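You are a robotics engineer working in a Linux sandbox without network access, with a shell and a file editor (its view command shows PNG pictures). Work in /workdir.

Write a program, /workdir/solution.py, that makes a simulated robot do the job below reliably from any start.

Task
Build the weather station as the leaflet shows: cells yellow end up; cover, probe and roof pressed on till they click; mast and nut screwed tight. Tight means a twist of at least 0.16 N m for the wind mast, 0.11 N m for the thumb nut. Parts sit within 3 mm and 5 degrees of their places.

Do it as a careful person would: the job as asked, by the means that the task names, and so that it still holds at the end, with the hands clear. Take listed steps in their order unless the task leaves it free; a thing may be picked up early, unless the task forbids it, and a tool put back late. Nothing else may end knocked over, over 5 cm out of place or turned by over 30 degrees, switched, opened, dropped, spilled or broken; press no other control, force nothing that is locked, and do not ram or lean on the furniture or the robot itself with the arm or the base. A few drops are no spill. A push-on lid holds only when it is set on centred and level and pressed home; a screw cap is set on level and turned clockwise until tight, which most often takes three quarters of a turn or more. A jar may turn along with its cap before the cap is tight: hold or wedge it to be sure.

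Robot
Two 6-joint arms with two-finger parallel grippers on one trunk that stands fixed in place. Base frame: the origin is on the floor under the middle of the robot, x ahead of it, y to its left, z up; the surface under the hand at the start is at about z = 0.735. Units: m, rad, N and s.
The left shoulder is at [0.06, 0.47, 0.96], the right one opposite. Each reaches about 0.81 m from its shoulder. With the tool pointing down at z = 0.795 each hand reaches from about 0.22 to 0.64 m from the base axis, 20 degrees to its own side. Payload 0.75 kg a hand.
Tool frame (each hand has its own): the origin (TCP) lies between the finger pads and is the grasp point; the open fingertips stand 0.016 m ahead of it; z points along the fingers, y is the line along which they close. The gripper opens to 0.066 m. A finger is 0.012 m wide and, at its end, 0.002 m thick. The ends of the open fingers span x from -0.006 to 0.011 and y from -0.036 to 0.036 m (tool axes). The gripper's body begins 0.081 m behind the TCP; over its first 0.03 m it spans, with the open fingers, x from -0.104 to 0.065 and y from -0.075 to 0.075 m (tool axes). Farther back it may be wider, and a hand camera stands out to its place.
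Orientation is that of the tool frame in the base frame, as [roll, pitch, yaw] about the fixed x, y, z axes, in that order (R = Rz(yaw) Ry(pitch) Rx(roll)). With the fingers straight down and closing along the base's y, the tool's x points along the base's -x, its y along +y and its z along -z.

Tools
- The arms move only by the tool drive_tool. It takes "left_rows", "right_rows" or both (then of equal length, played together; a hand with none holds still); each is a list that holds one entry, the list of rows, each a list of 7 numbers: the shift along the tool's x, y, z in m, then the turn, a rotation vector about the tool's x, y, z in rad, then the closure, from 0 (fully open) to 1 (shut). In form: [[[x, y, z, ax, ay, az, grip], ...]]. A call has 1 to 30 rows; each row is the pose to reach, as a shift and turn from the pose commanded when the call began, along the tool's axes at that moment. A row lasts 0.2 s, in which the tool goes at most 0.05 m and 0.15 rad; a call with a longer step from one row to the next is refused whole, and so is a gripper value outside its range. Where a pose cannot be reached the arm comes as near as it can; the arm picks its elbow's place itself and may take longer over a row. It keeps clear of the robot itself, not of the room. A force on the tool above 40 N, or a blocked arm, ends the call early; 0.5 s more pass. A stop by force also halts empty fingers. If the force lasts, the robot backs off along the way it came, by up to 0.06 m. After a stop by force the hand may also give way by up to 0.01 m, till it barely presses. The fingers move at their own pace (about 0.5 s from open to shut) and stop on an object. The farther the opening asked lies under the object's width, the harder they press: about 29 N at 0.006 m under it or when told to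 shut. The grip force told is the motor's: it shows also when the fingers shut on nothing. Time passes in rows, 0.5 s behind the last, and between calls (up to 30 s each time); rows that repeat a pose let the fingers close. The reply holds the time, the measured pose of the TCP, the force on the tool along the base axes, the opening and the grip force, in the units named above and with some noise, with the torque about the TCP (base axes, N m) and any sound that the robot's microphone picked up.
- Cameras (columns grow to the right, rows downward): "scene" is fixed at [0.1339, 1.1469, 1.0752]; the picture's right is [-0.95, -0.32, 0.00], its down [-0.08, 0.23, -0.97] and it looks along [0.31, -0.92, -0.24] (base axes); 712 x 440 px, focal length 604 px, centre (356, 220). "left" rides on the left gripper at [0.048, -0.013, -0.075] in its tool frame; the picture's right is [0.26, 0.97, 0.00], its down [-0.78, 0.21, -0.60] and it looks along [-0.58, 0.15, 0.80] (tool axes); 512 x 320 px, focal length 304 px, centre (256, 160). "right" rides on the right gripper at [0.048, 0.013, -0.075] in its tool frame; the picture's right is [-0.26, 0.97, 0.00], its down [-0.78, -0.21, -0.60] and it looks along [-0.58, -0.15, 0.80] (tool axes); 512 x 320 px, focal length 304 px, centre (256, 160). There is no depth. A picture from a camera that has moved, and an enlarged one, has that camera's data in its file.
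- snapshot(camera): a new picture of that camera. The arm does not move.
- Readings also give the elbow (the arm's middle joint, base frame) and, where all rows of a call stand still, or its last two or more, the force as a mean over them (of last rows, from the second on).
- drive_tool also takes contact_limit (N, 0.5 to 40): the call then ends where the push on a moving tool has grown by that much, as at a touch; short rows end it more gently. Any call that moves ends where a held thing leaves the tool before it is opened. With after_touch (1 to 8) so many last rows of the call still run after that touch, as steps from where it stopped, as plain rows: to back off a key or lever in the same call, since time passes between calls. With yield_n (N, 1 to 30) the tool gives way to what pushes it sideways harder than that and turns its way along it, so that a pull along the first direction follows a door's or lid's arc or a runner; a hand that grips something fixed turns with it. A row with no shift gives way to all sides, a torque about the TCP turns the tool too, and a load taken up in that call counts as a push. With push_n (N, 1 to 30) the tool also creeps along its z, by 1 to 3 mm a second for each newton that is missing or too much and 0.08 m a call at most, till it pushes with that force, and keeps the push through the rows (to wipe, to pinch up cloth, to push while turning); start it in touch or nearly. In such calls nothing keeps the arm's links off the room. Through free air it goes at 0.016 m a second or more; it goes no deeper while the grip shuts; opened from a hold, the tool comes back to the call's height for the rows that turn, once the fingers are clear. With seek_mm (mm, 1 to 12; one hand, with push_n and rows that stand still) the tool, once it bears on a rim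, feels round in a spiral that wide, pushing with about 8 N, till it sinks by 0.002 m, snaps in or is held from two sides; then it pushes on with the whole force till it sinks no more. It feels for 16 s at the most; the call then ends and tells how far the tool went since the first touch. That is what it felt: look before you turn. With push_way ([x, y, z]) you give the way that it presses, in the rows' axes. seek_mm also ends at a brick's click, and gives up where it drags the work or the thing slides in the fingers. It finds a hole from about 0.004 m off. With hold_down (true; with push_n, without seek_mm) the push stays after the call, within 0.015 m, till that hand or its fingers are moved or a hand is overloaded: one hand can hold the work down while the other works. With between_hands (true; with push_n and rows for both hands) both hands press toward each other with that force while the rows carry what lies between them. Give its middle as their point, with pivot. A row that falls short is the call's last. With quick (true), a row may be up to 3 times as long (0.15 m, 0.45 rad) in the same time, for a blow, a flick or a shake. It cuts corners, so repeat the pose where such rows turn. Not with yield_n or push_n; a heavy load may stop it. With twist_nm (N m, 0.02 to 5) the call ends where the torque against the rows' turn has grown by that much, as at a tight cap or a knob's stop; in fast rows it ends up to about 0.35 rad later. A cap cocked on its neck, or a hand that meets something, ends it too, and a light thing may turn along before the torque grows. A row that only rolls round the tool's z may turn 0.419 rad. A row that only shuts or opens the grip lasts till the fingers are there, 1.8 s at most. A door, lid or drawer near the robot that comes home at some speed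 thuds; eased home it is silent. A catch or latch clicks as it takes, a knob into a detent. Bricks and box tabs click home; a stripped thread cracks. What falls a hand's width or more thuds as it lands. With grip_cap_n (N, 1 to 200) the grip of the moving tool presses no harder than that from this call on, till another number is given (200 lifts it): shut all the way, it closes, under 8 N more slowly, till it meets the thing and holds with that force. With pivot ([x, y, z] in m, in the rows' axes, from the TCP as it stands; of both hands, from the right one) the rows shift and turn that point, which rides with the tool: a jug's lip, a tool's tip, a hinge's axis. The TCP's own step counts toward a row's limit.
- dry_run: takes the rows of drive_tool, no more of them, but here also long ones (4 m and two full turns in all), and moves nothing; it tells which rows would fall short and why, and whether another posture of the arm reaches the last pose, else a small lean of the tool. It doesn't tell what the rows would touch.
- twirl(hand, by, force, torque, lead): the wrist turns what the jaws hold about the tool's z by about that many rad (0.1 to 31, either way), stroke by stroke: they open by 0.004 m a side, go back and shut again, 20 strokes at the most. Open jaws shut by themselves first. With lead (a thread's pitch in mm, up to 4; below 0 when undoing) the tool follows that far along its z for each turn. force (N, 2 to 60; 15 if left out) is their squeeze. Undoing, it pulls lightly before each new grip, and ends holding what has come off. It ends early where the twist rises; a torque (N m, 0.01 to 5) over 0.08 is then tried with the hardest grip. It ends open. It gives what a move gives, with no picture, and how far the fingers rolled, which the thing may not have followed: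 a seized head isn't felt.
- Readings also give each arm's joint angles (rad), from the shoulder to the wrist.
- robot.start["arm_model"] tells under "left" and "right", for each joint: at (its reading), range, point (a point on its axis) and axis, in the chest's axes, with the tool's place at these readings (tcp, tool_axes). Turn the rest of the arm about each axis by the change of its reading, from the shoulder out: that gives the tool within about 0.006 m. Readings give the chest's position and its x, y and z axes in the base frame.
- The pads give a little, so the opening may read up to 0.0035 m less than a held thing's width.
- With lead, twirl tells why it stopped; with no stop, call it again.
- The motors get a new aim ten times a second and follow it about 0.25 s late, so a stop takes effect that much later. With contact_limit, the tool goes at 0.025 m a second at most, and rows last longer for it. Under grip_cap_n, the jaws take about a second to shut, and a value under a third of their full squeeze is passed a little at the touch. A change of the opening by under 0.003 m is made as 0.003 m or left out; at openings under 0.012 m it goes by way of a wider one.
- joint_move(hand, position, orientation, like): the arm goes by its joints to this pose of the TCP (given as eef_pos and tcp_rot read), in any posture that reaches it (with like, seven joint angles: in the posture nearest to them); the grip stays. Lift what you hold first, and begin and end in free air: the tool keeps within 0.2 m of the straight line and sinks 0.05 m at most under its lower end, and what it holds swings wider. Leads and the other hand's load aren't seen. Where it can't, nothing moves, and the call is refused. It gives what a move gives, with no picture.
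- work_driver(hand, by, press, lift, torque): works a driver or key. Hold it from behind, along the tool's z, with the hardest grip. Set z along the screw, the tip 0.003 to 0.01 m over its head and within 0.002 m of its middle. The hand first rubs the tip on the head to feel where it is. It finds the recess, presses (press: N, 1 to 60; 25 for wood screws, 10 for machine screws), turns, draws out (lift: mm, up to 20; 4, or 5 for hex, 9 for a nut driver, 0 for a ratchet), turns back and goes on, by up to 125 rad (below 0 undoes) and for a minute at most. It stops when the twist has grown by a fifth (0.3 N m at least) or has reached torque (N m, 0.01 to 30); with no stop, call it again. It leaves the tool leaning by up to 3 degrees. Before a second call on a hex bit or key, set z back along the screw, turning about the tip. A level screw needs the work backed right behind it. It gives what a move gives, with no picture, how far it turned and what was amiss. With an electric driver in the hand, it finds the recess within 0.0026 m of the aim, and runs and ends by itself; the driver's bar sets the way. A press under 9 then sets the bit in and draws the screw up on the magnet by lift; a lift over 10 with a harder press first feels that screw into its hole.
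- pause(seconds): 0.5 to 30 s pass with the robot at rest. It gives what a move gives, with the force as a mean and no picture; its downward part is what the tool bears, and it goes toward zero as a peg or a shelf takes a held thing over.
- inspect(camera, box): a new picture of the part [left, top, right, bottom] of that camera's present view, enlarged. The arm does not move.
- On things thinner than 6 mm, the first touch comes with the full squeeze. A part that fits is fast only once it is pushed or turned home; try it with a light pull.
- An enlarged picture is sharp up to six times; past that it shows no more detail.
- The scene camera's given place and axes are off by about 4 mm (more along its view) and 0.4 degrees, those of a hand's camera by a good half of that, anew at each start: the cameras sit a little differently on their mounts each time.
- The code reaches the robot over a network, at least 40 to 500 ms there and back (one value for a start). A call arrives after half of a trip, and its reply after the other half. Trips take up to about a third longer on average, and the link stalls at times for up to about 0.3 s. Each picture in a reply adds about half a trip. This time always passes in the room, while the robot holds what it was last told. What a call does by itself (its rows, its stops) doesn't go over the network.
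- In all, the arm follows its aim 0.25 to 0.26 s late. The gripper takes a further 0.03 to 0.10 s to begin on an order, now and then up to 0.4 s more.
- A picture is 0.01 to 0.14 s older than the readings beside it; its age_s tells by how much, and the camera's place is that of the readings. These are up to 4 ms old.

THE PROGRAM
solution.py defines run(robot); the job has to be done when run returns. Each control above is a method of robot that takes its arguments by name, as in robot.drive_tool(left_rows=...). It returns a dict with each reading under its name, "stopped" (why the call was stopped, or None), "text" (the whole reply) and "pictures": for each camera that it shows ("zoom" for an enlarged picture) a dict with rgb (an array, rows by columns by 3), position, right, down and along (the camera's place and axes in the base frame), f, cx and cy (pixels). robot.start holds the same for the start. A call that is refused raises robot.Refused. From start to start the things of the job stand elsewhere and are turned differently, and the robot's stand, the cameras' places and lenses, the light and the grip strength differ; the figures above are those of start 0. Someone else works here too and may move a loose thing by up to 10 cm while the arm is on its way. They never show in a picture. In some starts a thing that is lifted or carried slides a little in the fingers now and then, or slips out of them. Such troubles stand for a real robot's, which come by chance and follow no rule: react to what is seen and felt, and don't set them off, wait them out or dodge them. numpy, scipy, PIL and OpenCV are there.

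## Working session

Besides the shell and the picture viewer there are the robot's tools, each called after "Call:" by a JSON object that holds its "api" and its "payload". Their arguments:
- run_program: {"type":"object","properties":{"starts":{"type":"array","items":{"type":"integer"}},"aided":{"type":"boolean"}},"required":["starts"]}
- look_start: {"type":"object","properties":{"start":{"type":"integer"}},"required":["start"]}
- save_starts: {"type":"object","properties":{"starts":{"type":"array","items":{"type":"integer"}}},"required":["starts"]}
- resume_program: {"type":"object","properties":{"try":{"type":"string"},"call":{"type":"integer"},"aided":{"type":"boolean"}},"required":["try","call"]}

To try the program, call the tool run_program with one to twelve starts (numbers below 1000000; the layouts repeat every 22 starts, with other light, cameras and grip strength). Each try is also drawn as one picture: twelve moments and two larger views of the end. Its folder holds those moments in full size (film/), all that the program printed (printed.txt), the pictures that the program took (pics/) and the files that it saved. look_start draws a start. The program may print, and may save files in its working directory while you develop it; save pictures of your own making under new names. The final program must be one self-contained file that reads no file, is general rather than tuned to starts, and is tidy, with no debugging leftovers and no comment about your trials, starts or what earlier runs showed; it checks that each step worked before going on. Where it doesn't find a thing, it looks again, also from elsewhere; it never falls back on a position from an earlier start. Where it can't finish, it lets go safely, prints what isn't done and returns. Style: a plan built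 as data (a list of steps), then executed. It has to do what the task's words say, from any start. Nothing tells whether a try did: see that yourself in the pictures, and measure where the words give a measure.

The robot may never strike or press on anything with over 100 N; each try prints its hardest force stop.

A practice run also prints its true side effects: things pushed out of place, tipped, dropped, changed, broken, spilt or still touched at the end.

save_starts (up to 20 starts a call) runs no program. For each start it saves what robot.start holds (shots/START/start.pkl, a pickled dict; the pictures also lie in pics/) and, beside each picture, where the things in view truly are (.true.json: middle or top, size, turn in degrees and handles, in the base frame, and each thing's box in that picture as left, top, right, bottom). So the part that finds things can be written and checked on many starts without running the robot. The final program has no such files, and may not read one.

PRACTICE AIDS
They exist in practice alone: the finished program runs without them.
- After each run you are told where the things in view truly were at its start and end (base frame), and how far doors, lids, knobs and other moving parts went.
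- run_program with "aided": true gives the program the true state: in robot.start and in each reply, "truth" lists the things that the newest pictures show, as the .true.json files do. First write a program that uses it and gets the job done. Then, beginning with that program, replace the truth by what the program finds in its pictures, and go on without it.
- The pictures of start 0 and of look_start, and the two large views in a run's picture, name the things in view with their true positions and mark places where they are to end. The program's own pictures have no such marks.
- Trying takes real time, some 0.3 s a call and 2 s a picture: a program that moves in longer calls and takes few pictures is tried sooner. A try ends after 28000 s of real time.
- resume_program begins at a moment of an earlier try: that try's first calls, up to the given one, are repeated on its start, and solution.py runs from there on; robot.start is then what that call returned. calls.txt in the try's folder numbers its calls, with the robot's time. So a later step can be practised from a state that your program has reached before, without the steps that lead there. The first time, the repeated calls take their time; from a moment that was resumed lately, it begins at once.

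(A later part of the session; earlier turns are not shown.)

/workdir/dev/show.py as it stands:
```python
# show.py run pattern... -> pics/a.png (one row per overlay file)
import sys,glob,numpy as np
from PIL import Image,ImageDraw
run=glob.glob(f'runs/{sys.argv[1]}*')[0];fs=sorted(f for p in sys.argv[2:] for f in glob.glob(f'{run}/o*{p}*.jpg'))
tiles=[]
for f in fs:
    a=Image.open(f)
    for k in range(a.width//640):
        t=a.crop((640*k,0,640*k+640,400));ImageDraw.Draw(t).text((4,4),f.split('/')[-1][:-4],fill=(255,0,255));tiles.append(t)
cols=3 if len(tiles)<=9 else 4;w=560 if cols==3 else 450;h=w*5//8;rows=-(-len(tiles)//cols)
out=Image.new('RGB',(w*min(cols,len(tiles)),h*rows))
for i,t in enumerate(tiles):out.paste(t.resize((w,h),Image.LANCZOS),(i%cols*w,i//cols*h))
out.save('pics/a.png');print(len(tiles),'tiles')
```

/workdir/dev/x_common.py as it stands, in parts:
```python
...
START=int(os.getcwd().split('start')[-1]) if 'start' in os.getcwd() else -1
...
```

```bash
cd /workdir && cat > dev/log.py <<'EOF'
# log.py RUN START [from-pattern [to-pattern]] : compact log
import sys,re,glob
t=open(glob.glob(f'runs/{sys.argv[1]}_start{sys.argv[2]}/log.txt')[0]).read()
if len(sys.argv)>3 and sys.argv[3]:t=t[t.index(sys.argv[3]):]
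if len(sys.argv)>4 and sys.argv[4] in t[1:]:t=t[:t.index(sys.argv[4],1)]
out=[];sw=0;low=[];st=[]
def flush():
    global sw,low,st
    if sw:out[-1]+=f' [{sw} swoops]'
    if low:out.append('   low '+' '.join(low[:3]+['..']+low[-6:] if len(low)>10 else low))
    if st:out.append('   strokes '+' '.join(st))
    sw=0;low=[];st=[]
for l in t.split('\n'):
    l=re.sub(r'(\d\.\d\d)\d+',r'\1',l);l=re.sub(r'Style\(.*?roll=(\S+), span=(\S+),.*?along=(\S+),.*?\)',r'r\1 s\2 a\3',l);l=re.sub(r' +',' ',l).replace('[ ','[').replace(' ]',']')
    if l.startswith(' swoop'):sw+=1
    elif l.startswith(' low'):m=re.match(r' low (\[.*?\]) (\S+) f (\S+)',l);low.append(f'{m[1]}{float(m[2]):.1f}/{float(m[3]):.0f}N')
    elif l.startswith(' stroke'):st.append(l.split()[1])
    else:flush() if out else 0;out.append(l[:190])
print('\n'.join(out))
EOF
python3 dev/log.py 029 7 '#### step 11' 'TROUBLE nut'
```

```text
#### step 11 mast
stock 16 {} [('cell', np.float64(0.43)), ('cell', np.float64(0.39))]
== checkpoint 87 stock real=196 cpu=31 sim=123
examine mast (0.88, 112) 0.69 [-0.6 -1.6 3.6]mm [-0.3 0.2 0.5]deg [536.5 -169.9 838.5] 0.31
hold right 35.00 r0 s18 aNone 0.39 direct
pre (0.91, 44) 0.92 [0.3 0. 0.2]mm [-0. -0. 0.]deg [2 swoops]
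shut 16.70 18 [-0.2 -0.1 -0.3]mm [-0.1 -0.1 0.2]deg
 track (0.81, 217) base [0.4 -0.8 0.1]mm [-0. -0. -0.1]deg host [0.4 -0.8 0.1]mm [-0. -0. -0.1]deg
measure (0.89, 105) 0.70 (0.82, 219) [109, 100.44, 91.14] in hand [1.2 -0.1 1.9]mm [0.1 0.3 0.2]deg open False [3 swoops]
aligned True [-0.4 0.6 13.3]
   low [0.2 0.1]11.2/0N [0.1 -0.3]9.8/0N [0.3 0.1]9.8/0N [-0.4 -0.]5.8/1N [-0.4 -0.]5.8/0N [-0.2 0.2]5.6/2N
lowered True False [-0.6 0.4 5.6]
 track (0.89, 123) base [-0.3 -0.2 -0.2]mm [-0.1 -0. 0.2]deg host [-0.3 -0.2 -0.2]mm [-0.1 -0. 0.2]deg
check mast 0.71 [0.71 0.67 0.44] [-0.4 -0.5 3.1] 0.26
wind mast left 40.00 57.00 -57.00
pre (0.89, 43) 0.90 [0.3 0.5 0.3]mm [0.2 -0.1 0.]deg [2 swoops]
 idle [-0.15 0.16 0.2]
   strokes 0.18 0.18 0.17
wind mast collar left 51.00 18.00 -18.00
pre (0.75, 37) 0.64 [-0.1 -0.5 0.]mm [-0.1 0. -0.]deg [4 swoops]
 idle [0.23 0.32 0.3]
   strokes 0.14 0.11 0.10 0.14 0.08 0.19 0.14 0.13 0.19 -0.01 0.10 0.15 0.11 0.11 0.14 0.17 0.09 0.12 0.15 0.15 0.10 -0.01 0.17 0.13 0.22 0.16 0.08 0.17 0.14 0.43 0.18 -0.15
TROUBLE mast the mast does not come tight
 track (0.73, 102) base [0.6 -0.9 -0.1]mm [-0. 0. -0.2]deg host [0.6 -0.9 -0.1]mm [-0. 0. -0.2]deg
check mast 0.78 [0.78 0.68 0.32] [0.1 -0.3 0.2] 0.13
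wind mast left 40.00 57.00 -57.00
pre (0.84, 39) 0.85 [0.1 0.3 0.5]mm [0.1 -0.1 -0.]deg [2 swoops]
 idle [0.22 0.16 0.18]
   strokes 0.29 0.27 0.24
wind mast collar left 51.00 18.00 -18.00
pre (0.87, 43) 0.67 [-0.2 -0.2 0.7]mm [-0.1 0. 0.]deg [4 swoops]
 idle [0.31 0.21 0.17]
   strokes 0.12 0.13 0.08 0.11 0.04 0.16 0.16 0.17 0.18 0.08 0.17 0.38 0.20
 track (0.69, 99) base [-2.2 -0.6 -0.]mm [0. 0. -1.7]deg host [-2.2 -0.6 -0.]mm [0. 0. -1.7]deg
check mast 0.67 [0.67 0.48 0.3] [1.2 -2.5 0.7] 0.41
== checkpoint 404 done mast real=1578 cpu=43 sim=825
#### step 12 rotor
stock 15 {} [('cell', np.float64(0.44)), ('cell', np.float64(0.42))]
== checkpoint 488 stock real=1710 cpu=59 sim=952
examine rotor (0.87, 156) 0.62 [-0.4 0.3 1.7]mm [0.2 0.1 0.]deg [710. -382.4 754.3] 6.86
hold right 44.00 r0 s21.6 aNone 0.76 direct
pre (0.77, 49) 0.57 [-0.3 0.1 -0.7]mm [-0. 0.1 0.1]deg [3 swoops]
shut 20.50 21.60 [0.8 1. -0.4]mm [0. 0.1 0.3]deg
 track (0.83, 51) base [-2.1 -0.1 -0.]mm [0. 0. -0.1]deg host [-2.7 -0.4 0.2]mm [-0. 0.1 -0.1]deg
measure (0.76, 144) 0.60 (0.96, 49) [141, 130.20, 130.20] in hand [-1.6 -0.3 0.7]mm [-2.1 -0.3 -2.2]deg open False [4 swoops]
aligned True [0.3 -0.1 75.3]
   low [0. 0.1]71.3/0N [0.4 0.2]67.1/0N [0.3 0.2]60.4/0N .. [0.5 0.8]20.3/0N [0.4 0.1]13.2/0N [0.8 0.5]6.3/0N [0.3 0.2]3.0/0N [0.6 0.2]0.8/0N [1. 0.6]0.7/0N
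lowered True False [-1.2 -0.2 0.7]
 track (0.76, 125) base [0.5 0.4 0.]mm [-0. 0.1 -0.6]deg host [0.1 0.1 -0.]mm [-0.2 -0.1 -0.6]deg
check rotor 0.68 [0.68 0.63 0.63 0.04 0.02 0.01 0.01 0.01] [-0.2 0.1 0.6] 0.13
== checkpoint 536 done rotor real=1914 cpu=63 sim=1084
#### step 13 ring
examine ring (0.74, 176) 0.58 [0.5 1.7 0.2]mm [1.3 0.3 2.6]deg [443.2 -241.4 749.1] 0.03
hold right 40.00 r0 s22 aNone 0.50 direct
pre (0.80, 83) 0.66 [-0.5 -1.7 -0.6]mm [0.1 0. -0.]deg [2 swoops]
shut 20.10 22 [-0.3 -0.3 0.1]mm [0.2 0.1 -0.1]deg
 track (0.86, 76) base [0.3 0.5 0.1]mm [0.1 -0.1 0.7]deg host [1.3 1.4 0.2]mm [0.5 -0.6 0.6]deg
measure (0.54, 126) 0.40 (0.93, 84) [140, 71.61, 76.26] in hand [1. 0.4 -1.9]mm [1.6 1. -1.3]deg open False [3 swoops]
aligned True [0.6 -0. 44.1]
   low [-0.2 -0.3]41.7/0N [-0.1 -0.5]39.8/0N [0.4 -0.1]39.4/0N .. [0.3 -0.6]4.3/0N [0.5 -0.5]4.3/0N [-0.1 -0.6]0.3/1N [1.2 -0.5]-0.8/0N [1. -0.5]-2.4/1N [0.1 -0.3]-2.8/1N
lowered True False [1.1 0.2 -2.8]
 track (0.78, 130) base [0.5 0.9 1.1]mm [-0. 0.3 -0.5]deg host [-0.2 -0.4 1.3]mm [-0.4 0.2 -0.4]deg
check ring 0.61 [0.61 0.56 0.18 0.05 0.06 0.03 0.11 0.06] [0.5 -0.1 -0.5] 1.49
== checkpoint 586 done ring real=2130 cpu=68 sim=1204
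#### step 14 vane
examine vane (0.76, 97) 0.71 [0.4 -0.9 1.]mm [-0.5 0.3 -0.4]deg [642.7 -118.8 765.9] 0.86
hold right 44.00 r0 s22 aNone 1.21 direct
pre (0.86, 44) 0.84 [-0.5 0.1 -0.9]mm [-0. -0. -0.]deg [4 swoops]
shut 20.30 22 [-0.6 -1. 0.2]mm [-0.1 0.1 0.]deg
 track (0.52, 161) base [0.2 -1.3 -0.9]mm [-0.1 -0. -0.1]deg host [1.6 -1.5 -1.1]mm [-0.1 -0.4 -0.3]deg
measure (0.67, 113) 0.53 (0.62, 187) [121, 105.09, 110.67] in hand [-0.8 -0.6 -1.]mm [0.8 -0.1 -0.4]deg open False [2 swoops]
aligned True [0.6 -0.2 36.4]
   low [-0.1 -1.3]32.6/0N [0.5 -0.8]30.0/0N [0.2 -0.8]27.6/0N [-0. -0.9]22.0/0N [0.7 -0.6]15.0/0N [0.5 -0.8]7.8/0N [0.5 -0.8]2.8/0N [0.3 -0.8]1.2/0N [0.3 -0.8]0.9/0N
lowered True False [1. 0.2 0.9]
 track (0.61, 193) base [-1. -0.4 -0.1]mm [-0.1 0.2 0.]deg host [-1.9 -0.4 -0.2]mm [-0.2 0.5 0.4]deg
check vane 0.60 [0.6 0.55 0.28 0.05 0.03 0.01 0. 0.33] [-0.1 0.4 0.5] 0.86
== checkpoint 630 done vane real=2294 cpu=75 sim=1317
#### step 15 nut
examine nut (0.80, 139) 0.76 [0.8 1.6 0.5]mm [0.4 0. 2.]deg [569.2 -216.7 753.4] 0.01
hold right 44.00 r0 s26 aNone 0.66 direct
pre (0.76, 67) 0.72 [-0.2 -0.7 -1.]mm [-0. -0. -0.]deg [2 swoops]
shut 24.70 26 [-1.1 -0. -0.3]mm [0.5 -0.1 0.2]deg
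 track (0.75, 156) base [0.5 0.1 0.6]mm [-0.1 -0.2 -0.4]deg host [0.6 -0.2 0.7]mm [-0.1 -0.3 -0.5]deg
measure (0.80, 146) 0.67 (0.74, 155) [141, 105.09, 135.78] in hand [-1.4 -0.1 -1.8]mm [-0.2 -2.4 -0.2]deg open False [6 swoops]
aligned True [-0.5 0. 12.6]
   low [0.3 0.2]10.9/0N [1.2 -0.]10.0/0N [1.7 0.]10.0/0N [1. 0.1]9.8/1N [0.7 0.]9.8/3N [0.5 -0.3]9.9/5N
lowered False False [-0.8 0.4 9.9]
 track (0.73, 146) base [0. -0.1 0.3]mm [0. 0. 0.1]deg host [-0.1 0.1 0.5]mm [0.1 0.1 0.1]deg
measure (0.79, 142) 0.66 (0.74, 150) [148, 138.57, 135.78] in hand [-0.6 -0.1 0.4]mm [-0.8 -2.4 -0.1]deg open False [4 swoops]
aligned True [0.1 -0.4 14.3]
   low [0.2 -0.5]11.4/0N [0.8 0.]9.7/0N [0.9 -0.]9.7/0N [1. -0.]9.6/1N [1. 0.]9.6/3N [0.7 -0.4]9.5/5N
lowered False False [-0.3 0.2 9.5]
 track (0.70, 139) base [-1.3 0.2 -0.1]mm [-0.1 0.2 -0.2]deg host [-2.1 -0.2 0.1]mm [-0.3 0.4 -0.2]deg
measure (0.76, 137) 0.63 (0.67, 133) [153, 140.43, 140.43] in hand [-0.1 1.1 0.1]mm [-0.4 -2.1 1.]deg open False [5 swoops]
aligned True [0.2 -0. 13.]
   low [-0.1 -0.1]9.3/0N [1.2 0.]9.4/0N [0.6 0.1]8.9/1N [0.7 0.3]8.6/2N [0.2 0.1]8.5/3N [0.3 -0.]8.2/6N
lowered False False [-0.1 0.1 8.2]
 track (0.69, 145) base [0.5 -1. 0.]mm [0.2 -0.2 0.2]deg host [1.6 0.5 0.4]mm [0.6 -0.5 0.4]deg
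measure (0.78, 124) 0.66 (0.74, 150) [139, 132.06, 128.34] in hand [-0.6 -1. -1.3]mm [-0.2 -2.8 0.1]deg open False [3 swoops]
aligned True [0.7 0.3 13.8]
   low [0.5 0.3]12.2/0N [0.5 0.7]9.7/0N [0.7 0.7]9.6/0N [0.8 0.7]9.6/1N [-1.4 0.4]10.3/3N [-2.2 0.3]10.0/5N [-2.5 0.3]10.0/7N [-4.4 0.2]10.5/10N
lowered False False [4.5 -1.9 10.5]
```

```bash
cd /workdir && python3 dev/log.py 029 13 '#### step 11'; grep -h "== check" runs/029_start16/log.txt | tail -2
```

```text
#### step 11 mast
examine mast (0.90, 117) 0.74 [0.4 1.3 0.6]mm [0.3 0.2 4.]deg [546.1 -123. 835.9] 0.30
hold right 44.00 r0 s18 aNone 0.62 direct
pre (0.80, 38) 0.81 [-0.4 -0.4 0.]mm [-0. 0. -0.]deg [2 swoops]
shut 16.80 18 [-0.8 0.6 -0.2]mm [0.1 0.1 0.3]deg
 track (0.59, 197) base [-0.3 1. 0.5]mm [0.4 0. -0.]deg host [-0.3 1. 0.5]mm [0.4 0. -0.]deg
measure (0.86, 100) 0.76 (0.61, 206) [99, 93.0, 87.42] in hand [0.6 0.3 -0.4]mm [0.4 0.4 0.4]deg open False [3 swoops]
aligned True [0.1 0.1 13.1]
   low [-0.3 -0.1]9.5/0N [-0.2 0.5]8.7/0N [-0.1 0.4]7.0/0N [-0.3 0.7]4.5/0N [-0.3 0.8]4.5/0N [-0.2 1.1]4.4/1N
lowered True False [-1. -0.1 4.4]
 track (0.58, 207) base [-1.7 -1. -0.1]mm [0.1 -0. -0.]deg host [-1.7 -1. -0.1]mm [0.1 -0. -0.]deg
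check mast 0.72 [0.72 0.7 0.42] [-0.7 1.2 0.3] 0.71
wind mast left 28.00 63.00 -63.00
pre (0.7, 35) 0.70 [0.1 0.4 -0.6]mm [0.1 -0. -0.]deg [2 swoops]
 idle [0.11 0.15 0.19]
   strokes -0.01 0.00 0.01 0.04 0.01 -0.06 0.00 -0.01 0.03 0.02 0.10 0.15
wind mast collar left 66.00 12.00 -15.00
pre (0.66, 33) 0.55 [0.1 0. -0.3]mm [-0.2 -0. -0.]deg [4 swoops]
 idle [0.29 0.29 0.3]
   strokes 0.34 0.31 0.33
 track (0.59, 211) base [0.9 -1.1 -0.1]mm [0.1 0. 0.3]deg host [0.9 -1.1 -0.1]mm [0.1 0. 0.3]deg
check mast 0.78 [0.78 0.45 0.35] [-0.5 1.5 -1.3] 0.70
== checkpoint 363 done mast real=1471 cpu=51 sim=958
ALL DONE

== checkpoint 1483 stock real=4654 cpu=230 sim=3443
== checkpoint 1576 stock real=4835 cpu=247 sim=3631
```

```bash
cd /workdir && grep -h "stroke\|^wind\|idle" runs/029_start7/log.txt | sed 's/  */ /g' | awk 'NR<14 || NR>30' | cut -c1-120; echo; grep -h "stroke\|^wind\|idle" runs/029_start13/log.txt | sed 's/  */ /g' | tail -12 | cut -c1-120; python3 dev/show.py 029_start7 0*pre_mast 0*done_mast
```

```text
wind mast left 40.00 57.00 -57.00
 idle [-0.15 0.16 0.2 ]
 stroke 0.18 [ 3.3 1.3 -0.6] [-0.1 -0.12 0.25] [-20.91 -0.91 2. ] 16.50
 stroke 0.18 [ 2. 0.5 -1.1] [ 0.02 -0.36 0.25] [-19.33 -1.74 0.6 ] 16.70
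 stroke 0.17 [ 3.5 0.9 -2.2] [-0.05 -0.15 0.24] [-21.45 -0.43 2.1 ] 16.50
wind mast collar left 51.00 18.00 -18.00
 idle [0.23 0.32 0.3 ]
 stroke 0.14 [ 1. -0.3 0.6] [ 0.23 -0.13 0.42] [11.77 -1.53 -7.9 ] 26.40
 stroke 0.11 [ 1. -0.2 0.5] [ 0.19 -0.18 0.39] [10.62 -2.12 -6.5 ] 26.80
 stroke 0.10 [ 0.1 -0.3 0.8] [ 0.32 -0.23 0.38] [ 4.75 -2.27 -4.4 ] 26.40
 stroke 0.14 [-0.1 -0.1 0.5] [ 0.3 -0.02 0.42] [ 9.43 -1.5 -6.2 ] 26.60
 stroke 0.08 [ 0.4 -0.6 0.7] [0.3 0.05 0.36] [13.24 -1.17 -8. ] 26.60
 stroke 0.19 [-0.5 -0.4 0.6] [0.37 0.04 0.47] [ 5.03 -3.03 -3.5 ] 26.40
 stroke 0.13 [-1.2 -0.1 0.4] [ 0.42 -0.23 0.41] [ 2.02 -3.51 -3.9 ] 26.60
 stroke 0.22 [-0.7 -0.1 0.6] [0.35 0.03 0.5 ] [ 6.25 -3.12 -3.9 ] 26.40
 stroke 0.16 [-1.1 -0.2 0.7] [ 0.2 -0.12 0.44] [10.47 -1.96 -8. ] 26.40
 stroke 0.08 [-0.4 -0.3 0.6] [0.29 0.05 0.36] [ 9.83 -1.95 -5.7 ] 26.80
 stroke 0.17 [-1.5 0.2 0.5] [0.37 0.11 0.45] [ 6.34 -2.55 -4.7 ] 26.40
 stroke 0.14 [-1.1 0.1 0.6] [ 0.35 -0.02 0.42] [ 7.46 -1.66 -6.2 ] 26.40
 stroke 0.43 [-0.8 -0.3 0.6] [0.32 0.02 0.71] [ 7.48 -3.36 -5.2 ] 26.40
 stroke 0.18 [ 0.5 -1. 0.9] [ 0.2 -0.02 0.46] [15.24 -1.25 -9.5 ] 26.40
 stroke -0.15 [ 0.5 -0.9 0.9] [-0.03 -0.15 0.13] [ 10.57 0.93 -10.6 ] 26.40
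wind mast left 40.00 57.00 -57.00
 idle [0.22 0.16 0.18]
 stroke 0.29 [ 2.3 0.2 -2. ] [-0.03 -0.26 0.48] [-20.46 -2.19 -0.3 ] 16.70
 stroke 0.27 [ 2.4 0.5 -1.8] [-0.02 -0.31 0.46] [-21.23 -1.71 1.2 ] 16.70
 stroke 0.24 [ 2. 0.5 -1.5] [-0.04 -0.29 0.43] [-20.38 -0.81 0.1 ] 16.50
wind mast collar left 51.00 18.00 -18.00
 idle [0.31 0.21 0.17]
 stroke 0.12 [ 0.7 -0.8 0.1] [ 0.16 -0.21 0.35] [ 11.42 -1.47 -10.1 ] 26.40
 stroke 0.13 [ 1.1 -1.3 0. ] [ 0.19 -0.06 0.36] [ 16.36 -1.19 -11.3 ] 26.40
 stroke 0.08 [ 1. -1.3 0.3] [ 0.25 -0.19 0.31] [ 16.62 -0.86 -12.7 ] 26.20
 stroke 0.11 [ 1.3 -1.6 0.2] [ 0.2 -0.19 0.34] [ 15.98 -0.87 -12.1 ] 26.20
 stroke 0.04 [ 0.7 -1.3 0.1] [ 0.13 -0.13 0.27] [ 19.52 -0.85 -13.4 ] 26.20
 stroke 0.16 [ 0.2 -1.5 0.1] [ 0.18 -0.14 0.39] [ 17.62 -0.92 -12.2 ] 26.40
 stroke 0.16 [-0.2 -1.4 0.2] [ 0.12 -0.02 0.39] [ 19.52 -1.58 -12.6 ] 26.20
 stroke 0.17 [-0. -1.5 0.5] [0.16 0. 0.4 ] [14.7 -1.58 -9.3 ] 26.20
 stroke 0.18 [-0. -1.4 0.2] [ 0.11 -0.08 0.41] [ 18.59 -1.46 -11.4 ] 26.20
 stroke 0.08 [-0.5 -1.7 0.1] [ 0.19 -0.05 0.31] [ 19.51 -2.22 -13.6 ] 26.20
 stroke 0.17 [-0.7 -1.4 0.1] [ 0.19 -0.01 0.4 ] [ 16.71 -1.83 -11. ] 26.20
 stroke 0.38 [-1. -1.7 -0.6] [ 0.21 -0.04 0.61] [ 18.64 -2.02 -12.2 ] 27.00
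 stroke 0.20 [-0.7 -2.2 -0.2] [-0.01 -0.06 0.43] [ 18.36 -1.26 -12.6 ] 26.40
wind nut left 40.00 60.00 -60.00
 idle [0.21 0.11 0.21]
 stroke 0.07 [ 4.6 3.6 -1.2] [-0.03 -0.34 0.25] [-19.78 -0.4 -0.6 ] 24.90
 stroke 0.03 [ 3.4 3.3 -2.5] [-0.29 -0.25 0.21] [-15.56 -0.27 -0.3 ] 24.50
 stroke 0.07 [ 3.8 3.8 -3.2] [-0.09 -0.48 0.25] [-22.36 -0.7 -0.2 ] 24.90
 stroke 0.09 [ 3.7 3. -3.1] [-0.22 -0.37 0.27] [-21.19 -0.31 -0.4 ] 24.90
 stroke -0.11 [ 3.8 3.3 -4.8] [ 0.01 -0.11 0.07] [ 0.72 -0.36 2.1 ] 24.50
 stroke 0.06 [ 2.9 3.6 -4.9] [ 0.05 -0.41 0.24] [-21.22 -0.07 -0.4 ] 24.90
 stroke 0.09 [ 3. 3. -5.5] [-0.1 -0.44 0.27] [-22.77 0.07 0. ] 25.10
 stroke 0.04 [ 3. 3.3 -4.8] [-0.22 -0.23 0.22] [-22.13 0.39 0. ] 24.50
 stroke 0.04 [ 2.8 2.8 -4.8] [-0.02 -0.39 0.22] [-21.72 -0.08 0.6 ] 24.70
 stroke 0.06 [ 2.9 3. -6. ] [-0.12 -0.39 0.24] [-14.45 -0.16 -0.5 ] 25.10
 stroke 0.04 [ 3.3 2.6 -5. ] [-0.26 -0.3 0.22] [-21.88 -0.17 -0.1 ] 24.70
 stroke 0.08 [ 2.4 2.7 -7.1] [-0.14 -0.43 0.26] [-21.72 -0.11 -0.5 ] 24.70
 stroke 0.08 [ 4.3 3.3 -6.7] [-0.32 -0.35 0.26] [-22.1 1.26 0.5 ] 24.90
 stroke 0.10 [ 2.7 2.8 -7.1] [-0.1 -0.41 0.28] [-21.24 -0.97 -0.8 ] 24.70
 stroke 0.07 [ 2.8 2.7 -7.8] [-0.31 -0.36 0.25] [-21.63 -0.01 0.5 ] 24.70
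 stroke 0.04 [ 2.2 2.4 -8.3] [-0.08 -0.21 0.22] [-22.99 0.37 -0.6 ] 24.90
 stroke 0.04 [ 2.8 2.5 -7.5] [-0.11 -0.37 0.22] [-20.47 -0.33 0.3 ] 24.90
 stroke 0.25 [ 2.7 1.6 -8.8] [-0.23 -0.26 0.43] [-21.36 0.63 -0.3 ] 24.90
 stroke 0.14 [ 1.4 1.3 -8.4] [-0.19 -0.13 0.32] [-15.95 -0.11 -0.3 ] 24.90
wind nut left 40.00 60.00 -60.00
 idle [0.19 0.17 0.13]
 stroke 0.17 [ 0.7 1.3 -1.6] [-0.12 -0.31 0.33] [-18.99 -0.65 -0.1 ] 24.90
 stroke 0.21 [ 0.9 1.3 -2. ] [-0.08 -0.38 0.37] [-19.93 -1.39 0.2 ] 24.90
 stroke 0.12 [ 1.3 1.4 -2.7] [-0.13 -0.22 0.28] [-14.97 -0.69 0. ] 24.90
 stroke 0.28 [-14. -12.5 -3.1] [-0.08 -0.22 0.44] [-19.77 -5.23 0.3 ] 21.30

 stroke -0.06 [ 3.2 4.2 -2.1] [-0.02 -0.23 0.09] [-23.6 1.34 2.4 ] 16.80
 stroke 0.00 [ 3.2 4.3 -2.4] [-0.03 -0.46 0.15] [-27. 0.18 0.1 ] 16.50
 stroke -0.01 [ 3.1 3.6 -2. ] [-0.1 -0.45 0.14] [-27.28 0.8 1.7 ] 16.80
 stroke 0.03 [ 3.5 4.4 -2.1] [-0.05 -0.36 0.18] [-25.74 -0.31 1.3 ] 16.80
 stroke 0.02 [ 3. 3.3 -1.7] [ 0.01 -0.25 0.17] [-26.05 0.17 0.1 ] 16.80
 stroke 0.10 [ 3.7 4.5 -1.6] [ 0. -0.36 0.25] [-27.57 1.18 1.4 ] 16.80
 stroke 0.15 [ 3. 2. -1.4] [-0.04 -0.3 0.3 ] [-24.88 -0.44 0.6 ] 16.80
wind mast collar left 66.00 12.00 -15.00
 idle [0.29 0.29 0.3 ]
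 stroke 0.34 [ 1.4 0.4 -1.4] [ 0.09 -0.14 0.63] [ 14.36 -1.71 -11. ] 26.70
 stroke 0.31 [ 1.4 0.3 -1.5] [-0.01 -0.15 0.6 ] [ 17.56 -0.42 -12. ] 26.70
 stroke 0.33 [ 1.7 -0. -2.1] [ 0.04 -0.1 0.62] [ 14.2 -1.59 -10.4 ] 26.70
11 tiles
```

View /workdir/pics/a.png

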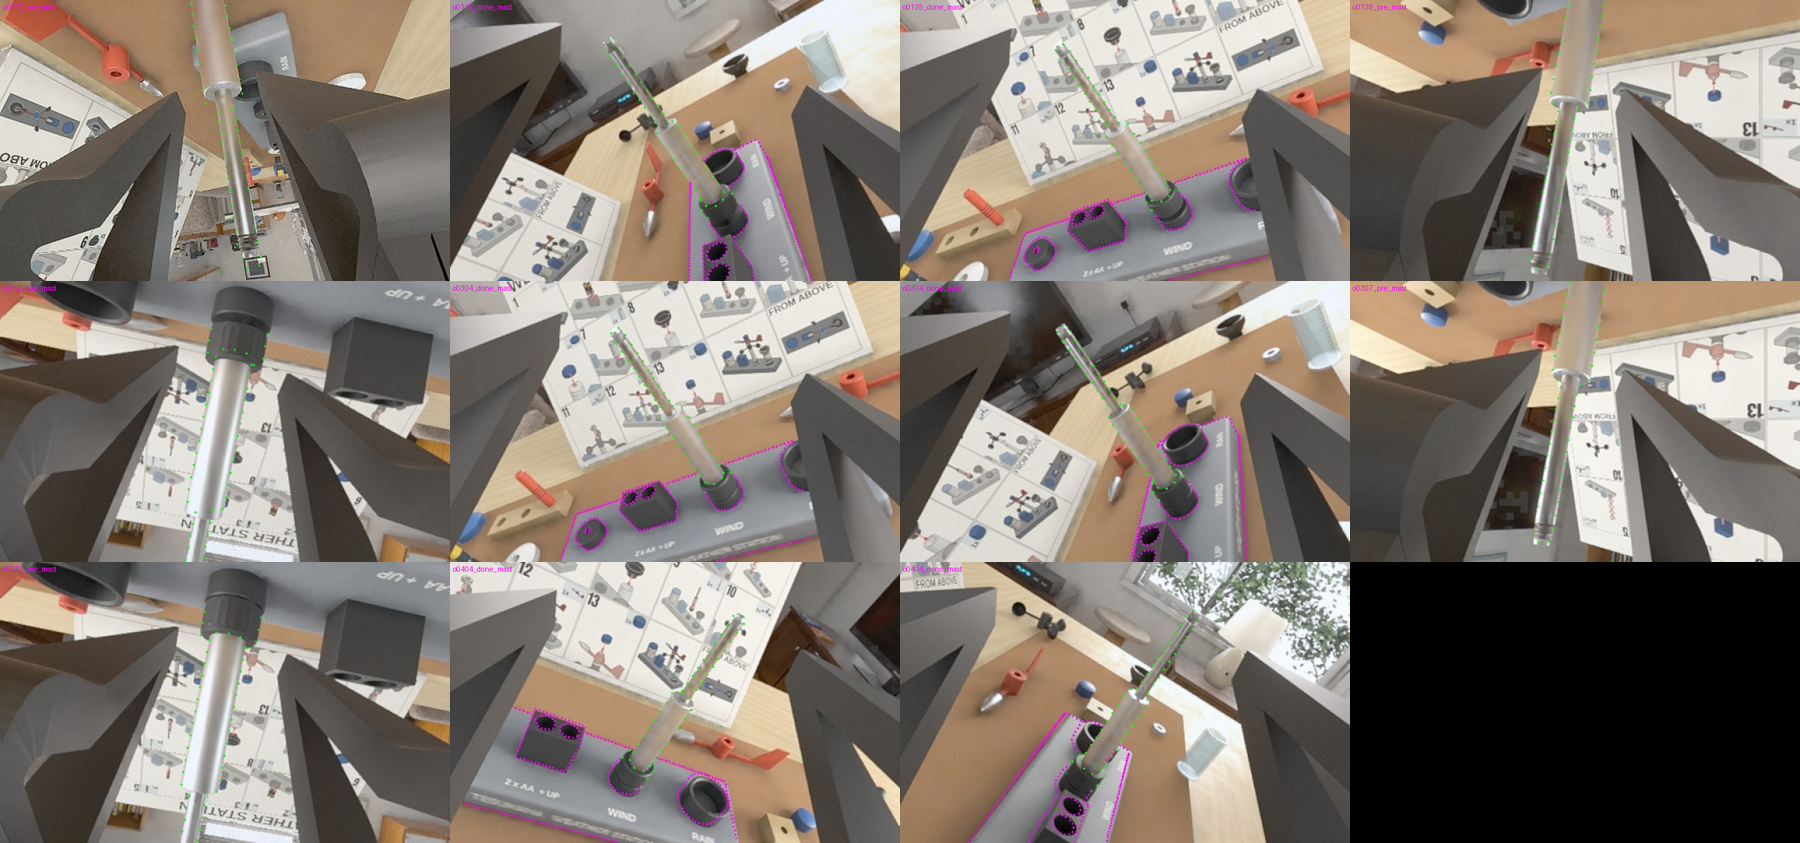

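```bash
cd /workdir && python3 dev/log.py 029 7 'TROUBLE nut' | grep -v "^ track\|^measure\|^pre\|^shut\|^hold\|^examine\|^stock\|^== " | cut -c1-170 | head -60
```

```text
TROUBLE nut the nut does not go in
TROUBLE nut the right arm finds no free way [2 swoops]
   low [0.1 0.]4.0/0N [0.3 -0.4]1.6/0N [0.5 -0.5]1.2/0N [0.7 0.1]1.1/1N
down [-0.1 -2.4 -1.1]mm [-0.6 0. 0.4]deg
aligned True [0.1 0.3 14.3]
   low [-0.2 0.4]11.5/0N [0.4 0.1]9.2/0N [0.6 -0.1]9.1/0N [0.5 -0.1]9.0/1N [0.8 -0.4]8.9/3N [0.5 -0.2]8.8/5N
lowered False False [-0.3 0.7 8.8]
aligned True [0.1 0.2 12.6]
   low [-0.5 -0.6]9.7/0N [0.2 -1.]9.6/0N [0.6 -1.3]9.4/1N [0.5 -1.2]9.1/3N [-0.1 -0.9]9.1/5N
lowered False False [0.6 0.9 9.]
aligned True [-0.7 0.1 12.6]
   low [-1. -0.8]9.5/0N [-0.4 -1.3]9.3/0N [-0.2 -1.5]9.1/1N [-0.4 -1.4]8.9/3N [-0.8 -1.2]8.6/5N [-0.9 -1.4]8.3/7N
lowered False False [0.7 0.9 8.3]
aligned True [0.3 -0.2 14.3]
   low [0. 0.2]12.0/0N [-0.1 -0.9]9.2/0N [1. -1.]9.2/0N [0.9 -1.2]9.1/1N [-0. -0.8]9.1/3N [0.1 -1.]9.0/5N [-0. -1.1]8.8/7N [-1.5 -0.7]8.7/10N
lowered False False [2. -0.3 8.7]
TROUBLE nut the nut does not go in [2 swoops]
   low [0.2 -0.1]2.5/0N [0. -0.3]0.8/0N [0.6 -0.]-0.2/0N [1.3 -0.3]-0.4/0N [1.9 -0.4]-0.5/1N
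down [-2.1 0.7 0.5]mm [-0.2 0.2 -0.1]deg
aligned True [0.1 -0.1 13.5]
   low [-0.1 0.1]11.4/0N [0.1 -0.3]9.8/0N [0.3 -0.5]9.7/0N [0.6 -0.8]9.5/1N [0.7 -0.9]9.4/3N [0.2 -0.7]9.2/5N
lowered False False [0.3 0.5 9.2]
aligned True [-0. -0.1 12.1]
   low [0.1 -0.2]9.8/0N [0.9 -0.9]8.8/0N [1.1 -1.]8.7/0N [0.3 -0.6]8.7/1N [0.6 -1.]8.5/3N [0.5 -1.]8.3/5N
lowered False False [-0. 1.1 8.3]
aligned True [0.3 -0.6 14.1]
   low [0. -0.2]11.9/0N [0.1 0.]9.7/0N [0.2 -1.5]9.2/0N [1.4 -2.]8.9/1N [1.4 -2.1]8.7/3N [0.8 -2.1]8.5/5N [0.4 -1.9]8.1/7N
lowered False False [0.8 1.2 8.1]
aligned True [0.1 0.2 14.2]
   low [-0.1 0.1]12.1/0N [-0.2 -0.8]9.1/0N [0.2 -0.9]9.1/0N [0.3 -0.9]8.6/1N [-0.3 -0.6]8.4/3N [-0.2 -0.7]8.3/5N [-0.4 -0.7]8.1/7N [-0.8 -1.]8.3/10N
lowered False False [1.3 0.7 8.3]
TROUBLE nut the nut does not go in [2 swoops]
   low [-0.1 -0.4]2.6/0N [0.3 -0.4]2.4/0N [0.5 -0.4]2.4/1N
down [-1.5 -0. -2.4]mm [-0. -0. -0.2]deg
aligned True [0.2 -0.6 11.9]
   low [-0.2 -0.5]11.9/0N [0.1 -1.5]9.4/1N [0.1 -1.4]9.4/1N [0. -1.1]9.3/2N [0. -1.5]9.0/4N
lowered False False [0.8 0.6 9.]
aligned True [0.3 -0.3 13.6]
   low [0.2 -0.1]10.2/0N [0.6 -0.2]9.3/0N [0.8 -0.4]9.2/0N [1. -0.6]9.2/1N [0.9 -0.7]9.1/3N [0.7 -0.7]8.9/5N
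lowered False False [-0. 0.5 8.9]
aligned True [-0.1 -0.6 12.6]
   low [-0.2 -0.3]11.7/0N [-0.5 -1.1]10.7/0N [-0.2 -1.]9.7/0N [0.1 -1.]9.7/0N [0.3 -1.3]9.4/1N [0.2 -1.5]9.3/3N [0. -1.5]8.7/5N [0. -1.2]8.5/5N [-0.4 -1.2]8.1/8N
lowered False False [0.7 0.3 8.1]
aligned True [0.3 -0.2 12.4]
   low [0. 0.2]11.2/0N [-0. 0.2]10.2/0N [0.2 0.3]10.1/0N [0.6 -0.2]9.9/1N [0.5 0.1]9.7/3N [0.2 0.2]9.3/5N [0. 0.]8.9/7N [-1.2 0.2]9.0/10N
lowered False False [1.4 -0.8 9.]
TROUBLE nut the nut does not go in [2 swoops]
   low [-0.2 0.2]2.7/0N [-0.2 0.1]0.6/0N [-0.2 0.]-0.5/0N [-0.2 0.]-1.1/0N [-0.1 0.]-1.1/0N [0.1 0.]-1.2/1N
down [-1.5 -0. 1.2]mm [-0. 0.4 0.5]deg
aligned True [0.6 0.1 13.8]
   low [0. 0.8]11.1/0N [0.7 0.2]9.4/0N [0.9 0.2]9.4/0N [1.2 0.]9.2/1N [0.8 -0.1]9.1/3N [0.7 -0.1]9.0/5N
lowered False False [-0.1 0.4 9.]
aligned True [0.1 -0. 13.]
   low [0.1 -0.1]10.8/0N [0.8 -0.7]10.5/0N [0.8 -0.7]10.5/1N [0.8 -0.7]10.4/3N [0.6 -0.7]10.2/5N
lowered False False [-0.2 0.9 10.2]
aligned True [0.2 -0.6 12.3]
   low [-0.3 -0.5]10.5/0N [0.1 -0.9]9.6/0N [0.5 -0.9]9.4/0N [0.5 -1.]9.4/1N [0.5 -1.2]9.2/3N [0.3 -1.2]9.1/5N [-0.1 -0.8]8.9/7N
lowered False False [0.7 0.1 8.9]
aligned True [-0. 0.6 13.9]
   low [0.1 0.1]11.8/0N [0. -0.]9.3/0N [0.5 -0.3]9.3/0N [0.6 -0.5]9.2/1N [0.1 -0.4]8.9/3N [-0.4 -0.]8.7/5N [-0.4 -0.]8.5/7N [-0.9 -0.]8.4/10N
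```

```bash
cd /workdir && python3 dev/log.py 029 16 '#### step 11' 'is not where' | grep -v "^pre\|^shut\|^stock\|^== " | cut -c1-175
```

```text
#### step 11 mast
examine mast (0.90, 120) 0.71 [0.6 1.9 -2.4]mm [0.3 0.1 0.8]deg [590.5 -218.2 834.6] 0.42
hold right 40.00 r0 s18 aNone 0.52 direct
 track (0.77, 200) base [1.1 -0. -0.3]mm [0. -0. 0.1]deg host [1.1 -0. -0.3]mm [0. -0. 0.1]deg
measure (0.89, 107) 0.71 (0.78, 203) [105, 88.35, 95.79] in hand [-0.5 -0.7 -1.]mm [0.8 -0.3 0.7]deg open False [4 swoops]
aligned True [-0.3 -0.2 14.4]
   low [-0.6 -0.3]11.8/0N [-0.4 -0.4]8.7/0N [-0.3 -0.5]6.4/0N [-0.1 -0.2]6.3/0N [0.5 0.6]6.3/1N
lowered True False [-0.9 0.3 6.3]
 track (0.79, 97) base [0.1 1.8 -0.]mm [0. 0. -0.2]deg host [0.1 1.8 -0.]mm [0. 0. -0.2]deg
check mast 0.74 [0.74 0.68 0.68] [-0.5 -0.3 4.9] 0.20
wind mast right 44.00 42.00 -42.00
 idle [-0.15 0.16 0.17]
   strokes 0.13 0.14 0.13
wind mast collar right 54.00 15.00 -15.00
 idle [0.32 0.27 0.27]
   strokes -0.01 -0.04 0.00 0.02 0.02 -0.03 -0.01 0.01 0.00 -0.04 -0.07 0.02 -0.05 0.00 -0.28 -0.01 -0.03 0.00 0.02 0.00 0.00 0.00 0.02 -0.03 -0.02 -0.01 0.04 -0.03 0.01 -0.04
TROUBLE mast the mast does not come tight
 track (0.87, 106) base [1.5 -1. -0.1]mm [0. 0. 0.]deg host [1.5 -1. -0.1]mm [0. 0. 0.]deg
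check mast 0.78 [0.78 0.73 0.31] [0.6 -0.6 0.6] 0.05
wind mast right 44.00 42.00 -42.00
 idle [0.2 0.14 0.15]
   strokes 0.07 0.05 0.02 0.08 0.09
wind mast collar right 57.00 15.00 -15.00
TROUBLE mast the fingers cannot get at the mast
 track (0.88, 104) base [0.6 -0.1 -0.]mm [0. 0. 0.]deg host [0.6 -0.1 -0.]mm [0. 0. 0.]deg
check mast 0.75 [0.75 0.4 0.25] [0.2 -0.5 -0.] 0.07
wind mast right 44.00 42.00 -42.00
 idle [0.17 0.17 0.19]
   strokes 0.16 0.08 0.16
wind mast collar right 54.00 12.00 -15.00
 idle [0.29 0.25 0.29]
   strokes 0.43 0.44 0.48
 track (0.86, 104) base [-0.6 -0.9 0.]mm [0. 0. -0.1]deg host [-0.6 -0.9 0.]mm [0. 0. -0.1]deg
check mast 0.78 [0.78 0.7 0.38] [0.4 -0.8 0.4] 0.06
#### step 12 rotor
examine rotor (0.80, 146) 0.55 [0.1 1.5 1.4]mm [0.4 -0.5 0.1]deg [746.2 -389.1 761.] 0.54
hold right 44.00 r0 s21.6 aNone 1.19 direct
 track (0.94, 47) base [-0.1 -0.9 -0.1]mm [0. -0. -0.]deg host [-0.1 -1.1 -0.3]mm [0.1 -0.1 -0.]deg
measure (0.69, 142) 0.49 (0.91, 42) [142, 130.20, 131.13] in hand [-0.9 -0.5 0.6]mm [-0.3 -0.3 0.1]deg open False [8 swoops]
aligned False [0.1 -1.7 71.]
 track (0.97, 44) base [-0. -0.3 -0.2]mm [-0. 0. -0.]deg host [-0. -0.6 -0.3]mm [-0.1 0. -0.]deg
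measure (0.68, 139) 0.52 (0.95, 44) [140, 133.92, 130.20] in hand [-0.1 0. -0.2]mm [-0.6 -0.9 -0.2]deg open False [8 swoops]
aligned False [0.1 -3.1 67.1]
 track (0.97, 43) base [-0.2 -0.2 0.]mm [0. -0. -0.]deg host [-0.2 -0.2 0.]mm [0.1 -0. -0.]deg
measure (0.77, 157) 0.53 (1.0, 44) [158, 148.8, 146.01] in hand [-2.8 0.4 2.6]mm [-3.8 -8. -2.8]deg open False [8 swoops]
aligned False [1.6 -5. 70.6]
 track (0.90, 49) base [-0.2 0.4 -0.]mm [0. 0. 0.]deg host [-0.2 0.5 -0.]mm [0. -0. 0.]deg
measure (0.72, 153) 0.53 (0.94, 52) [153, 143.22, 119.04] in hand [-3.4 -0. 1.4]mm [-2.6 -9.3 -5.4]deg open False [8 swoops]
aligned False [-0.4 -33.2 56.7]
TROUBLE rotor the rotor does not go in [2 swoops]
   low [-0.1 -0.]1.7/0N [-0.1 -0.2]0.9/0N [0. -0.2]0.5/0N [0.4 -0.]0.2/1N
down [0.2 1.6 -0.2]mm [0.6 -0.3 0.2]deg
examine rotor (0.53, 97) 0.25 [0.5 0.6 -0.7]mm [0.3 0.9 0.1]deg [361.8 -248.6 749.9] 0.04
hold right 44.00 r0 s21.6 aNone 0.63 direct
 track (0.95, 70) base [-0.1 -0.9 0.4]mm [0. -0.1 0.4]deg host [0.5 -0.6 0.6]mm [0.2 -0.1 0.4]deg
measure (0.71, 150) 0.51 (1.0, 52) [141, 139.5, 128.34] in hand [1.4 -1.2 -0.9]mm [0. -0.6 -0.5]deg open False [6 swoops]
aligned True [-0.1 -0.9 72.6]
   low [0.1 0.2]68.2/0N [-0.1 -0.1]64.9/0N [-0. -0.]60.0/0N .. [0.3 0.2]16.9/0N [0.2 0.]9.8/0N [0.5 0.]3.2/0N [0.4 0.1]1.1/0N [0.4 0.2]-0.3/0N [0.7 0.4]-0.3/0N
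lowered True False [0.3 -0.9 -0.3]
 track (0.82, 120) base [-0.5 1.4 -0.]mm [-0. -0. -0.4]deg host [-1.2 1.3 0.]mm [0.1 0. -0.4]deg
check rotor 0.55 [0.55 0.5 0.05 0.02 0.01 0. 0.01 0.01] [0.2 0.6 0.3] 0.44
#### step 13 ring
examine ring (0.85, 203) 0.64 [2. 0.6 -3.5]mm [-1.1 -0. -2.]deg [509.9 -328.3 746.9] 4.46
hold right 44.00 r0 s22 aNone 0.71 direct
 track (0.88, 67) base [0.5 -0.7 -0.2]mm [-0. -0. 0.2]deg host [1. -1.3 -0.3]mm [-0.2 -0.1 0.2]deg
measure (0.86, 189) 0.61 (0.89, 71) [181, 76.26, 168.33] in hand [1.4 0.2 -2.2]mm [-2.4 -1.5 2.5]deg open False [8 swoops]
aligned False [-0.1 -1.5 39.1]
 track (0.86, 91) base [-0.3 -0.3 0.1]mm [-0. 0. 0.4]deg host [-0.3 -0.5 0.2]mm [-0.1 0.2 0.7]deg
measure (0.77, 166) 0.55 (0.93, 103) [164, 61.38, 103.23] in hand [-0.5 -0.2 -0.5]mm [-0.2 -1. 0.4]deg open False [8 swoops]
aligned False [-0.2 -2.4 41.1]
 track (0.87, 90) base [-0.5 -0.1 -0.1]mm [-0. -0. 0.3]deg host [-0.3 -0.3 -0.1]mm [-0.1 0.1 0.4]deg
measure (0.74, 163) 0.52 (0.86, 88) [141, 97.65, 57.66] in hand [1.3 0.2 -0.7]mm [-0. -3.2 -0.3]deg open False [8 swoops]
aligned False [-0.8 -2.1 40.8]
 track (0.79, 74) base [-0.1 -0.2 -0.4]mm [-0. 0. -0.4]deg host [-0. -0.5 -0.4]mm [-0.1 0. -0.5]deg
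measure (0.71, 170) 0.45 (0.93, 83) [132, 129.27, 38.13] in hand [0.3 0.2 0.7]mm [-0.8 -0.1 0.8]deg open False [8 swoops]
aligned False [0.5 -2.8 40.6]
TROUBLE ring the ring does not go in [2 swoops]
   low [0.2 0.3]2.3/0N [0.1 -0.1]0.3/0N [0.8 0.4]0.0/0N [2. 1.8]-0.2/1N
down [-2.3 0.1 0.2]mm [0.2 0.5 0.5]deg
examine ring (0.79, 193) 0.59 [-0.8 3.5 -4.4]mm [5. 0. -1.8]deg [402.2 -208.8 735.6] 4.58
hold right 44.00 r0 s22 aNone 0.96 direct
TROUBLE ring the ring 
```

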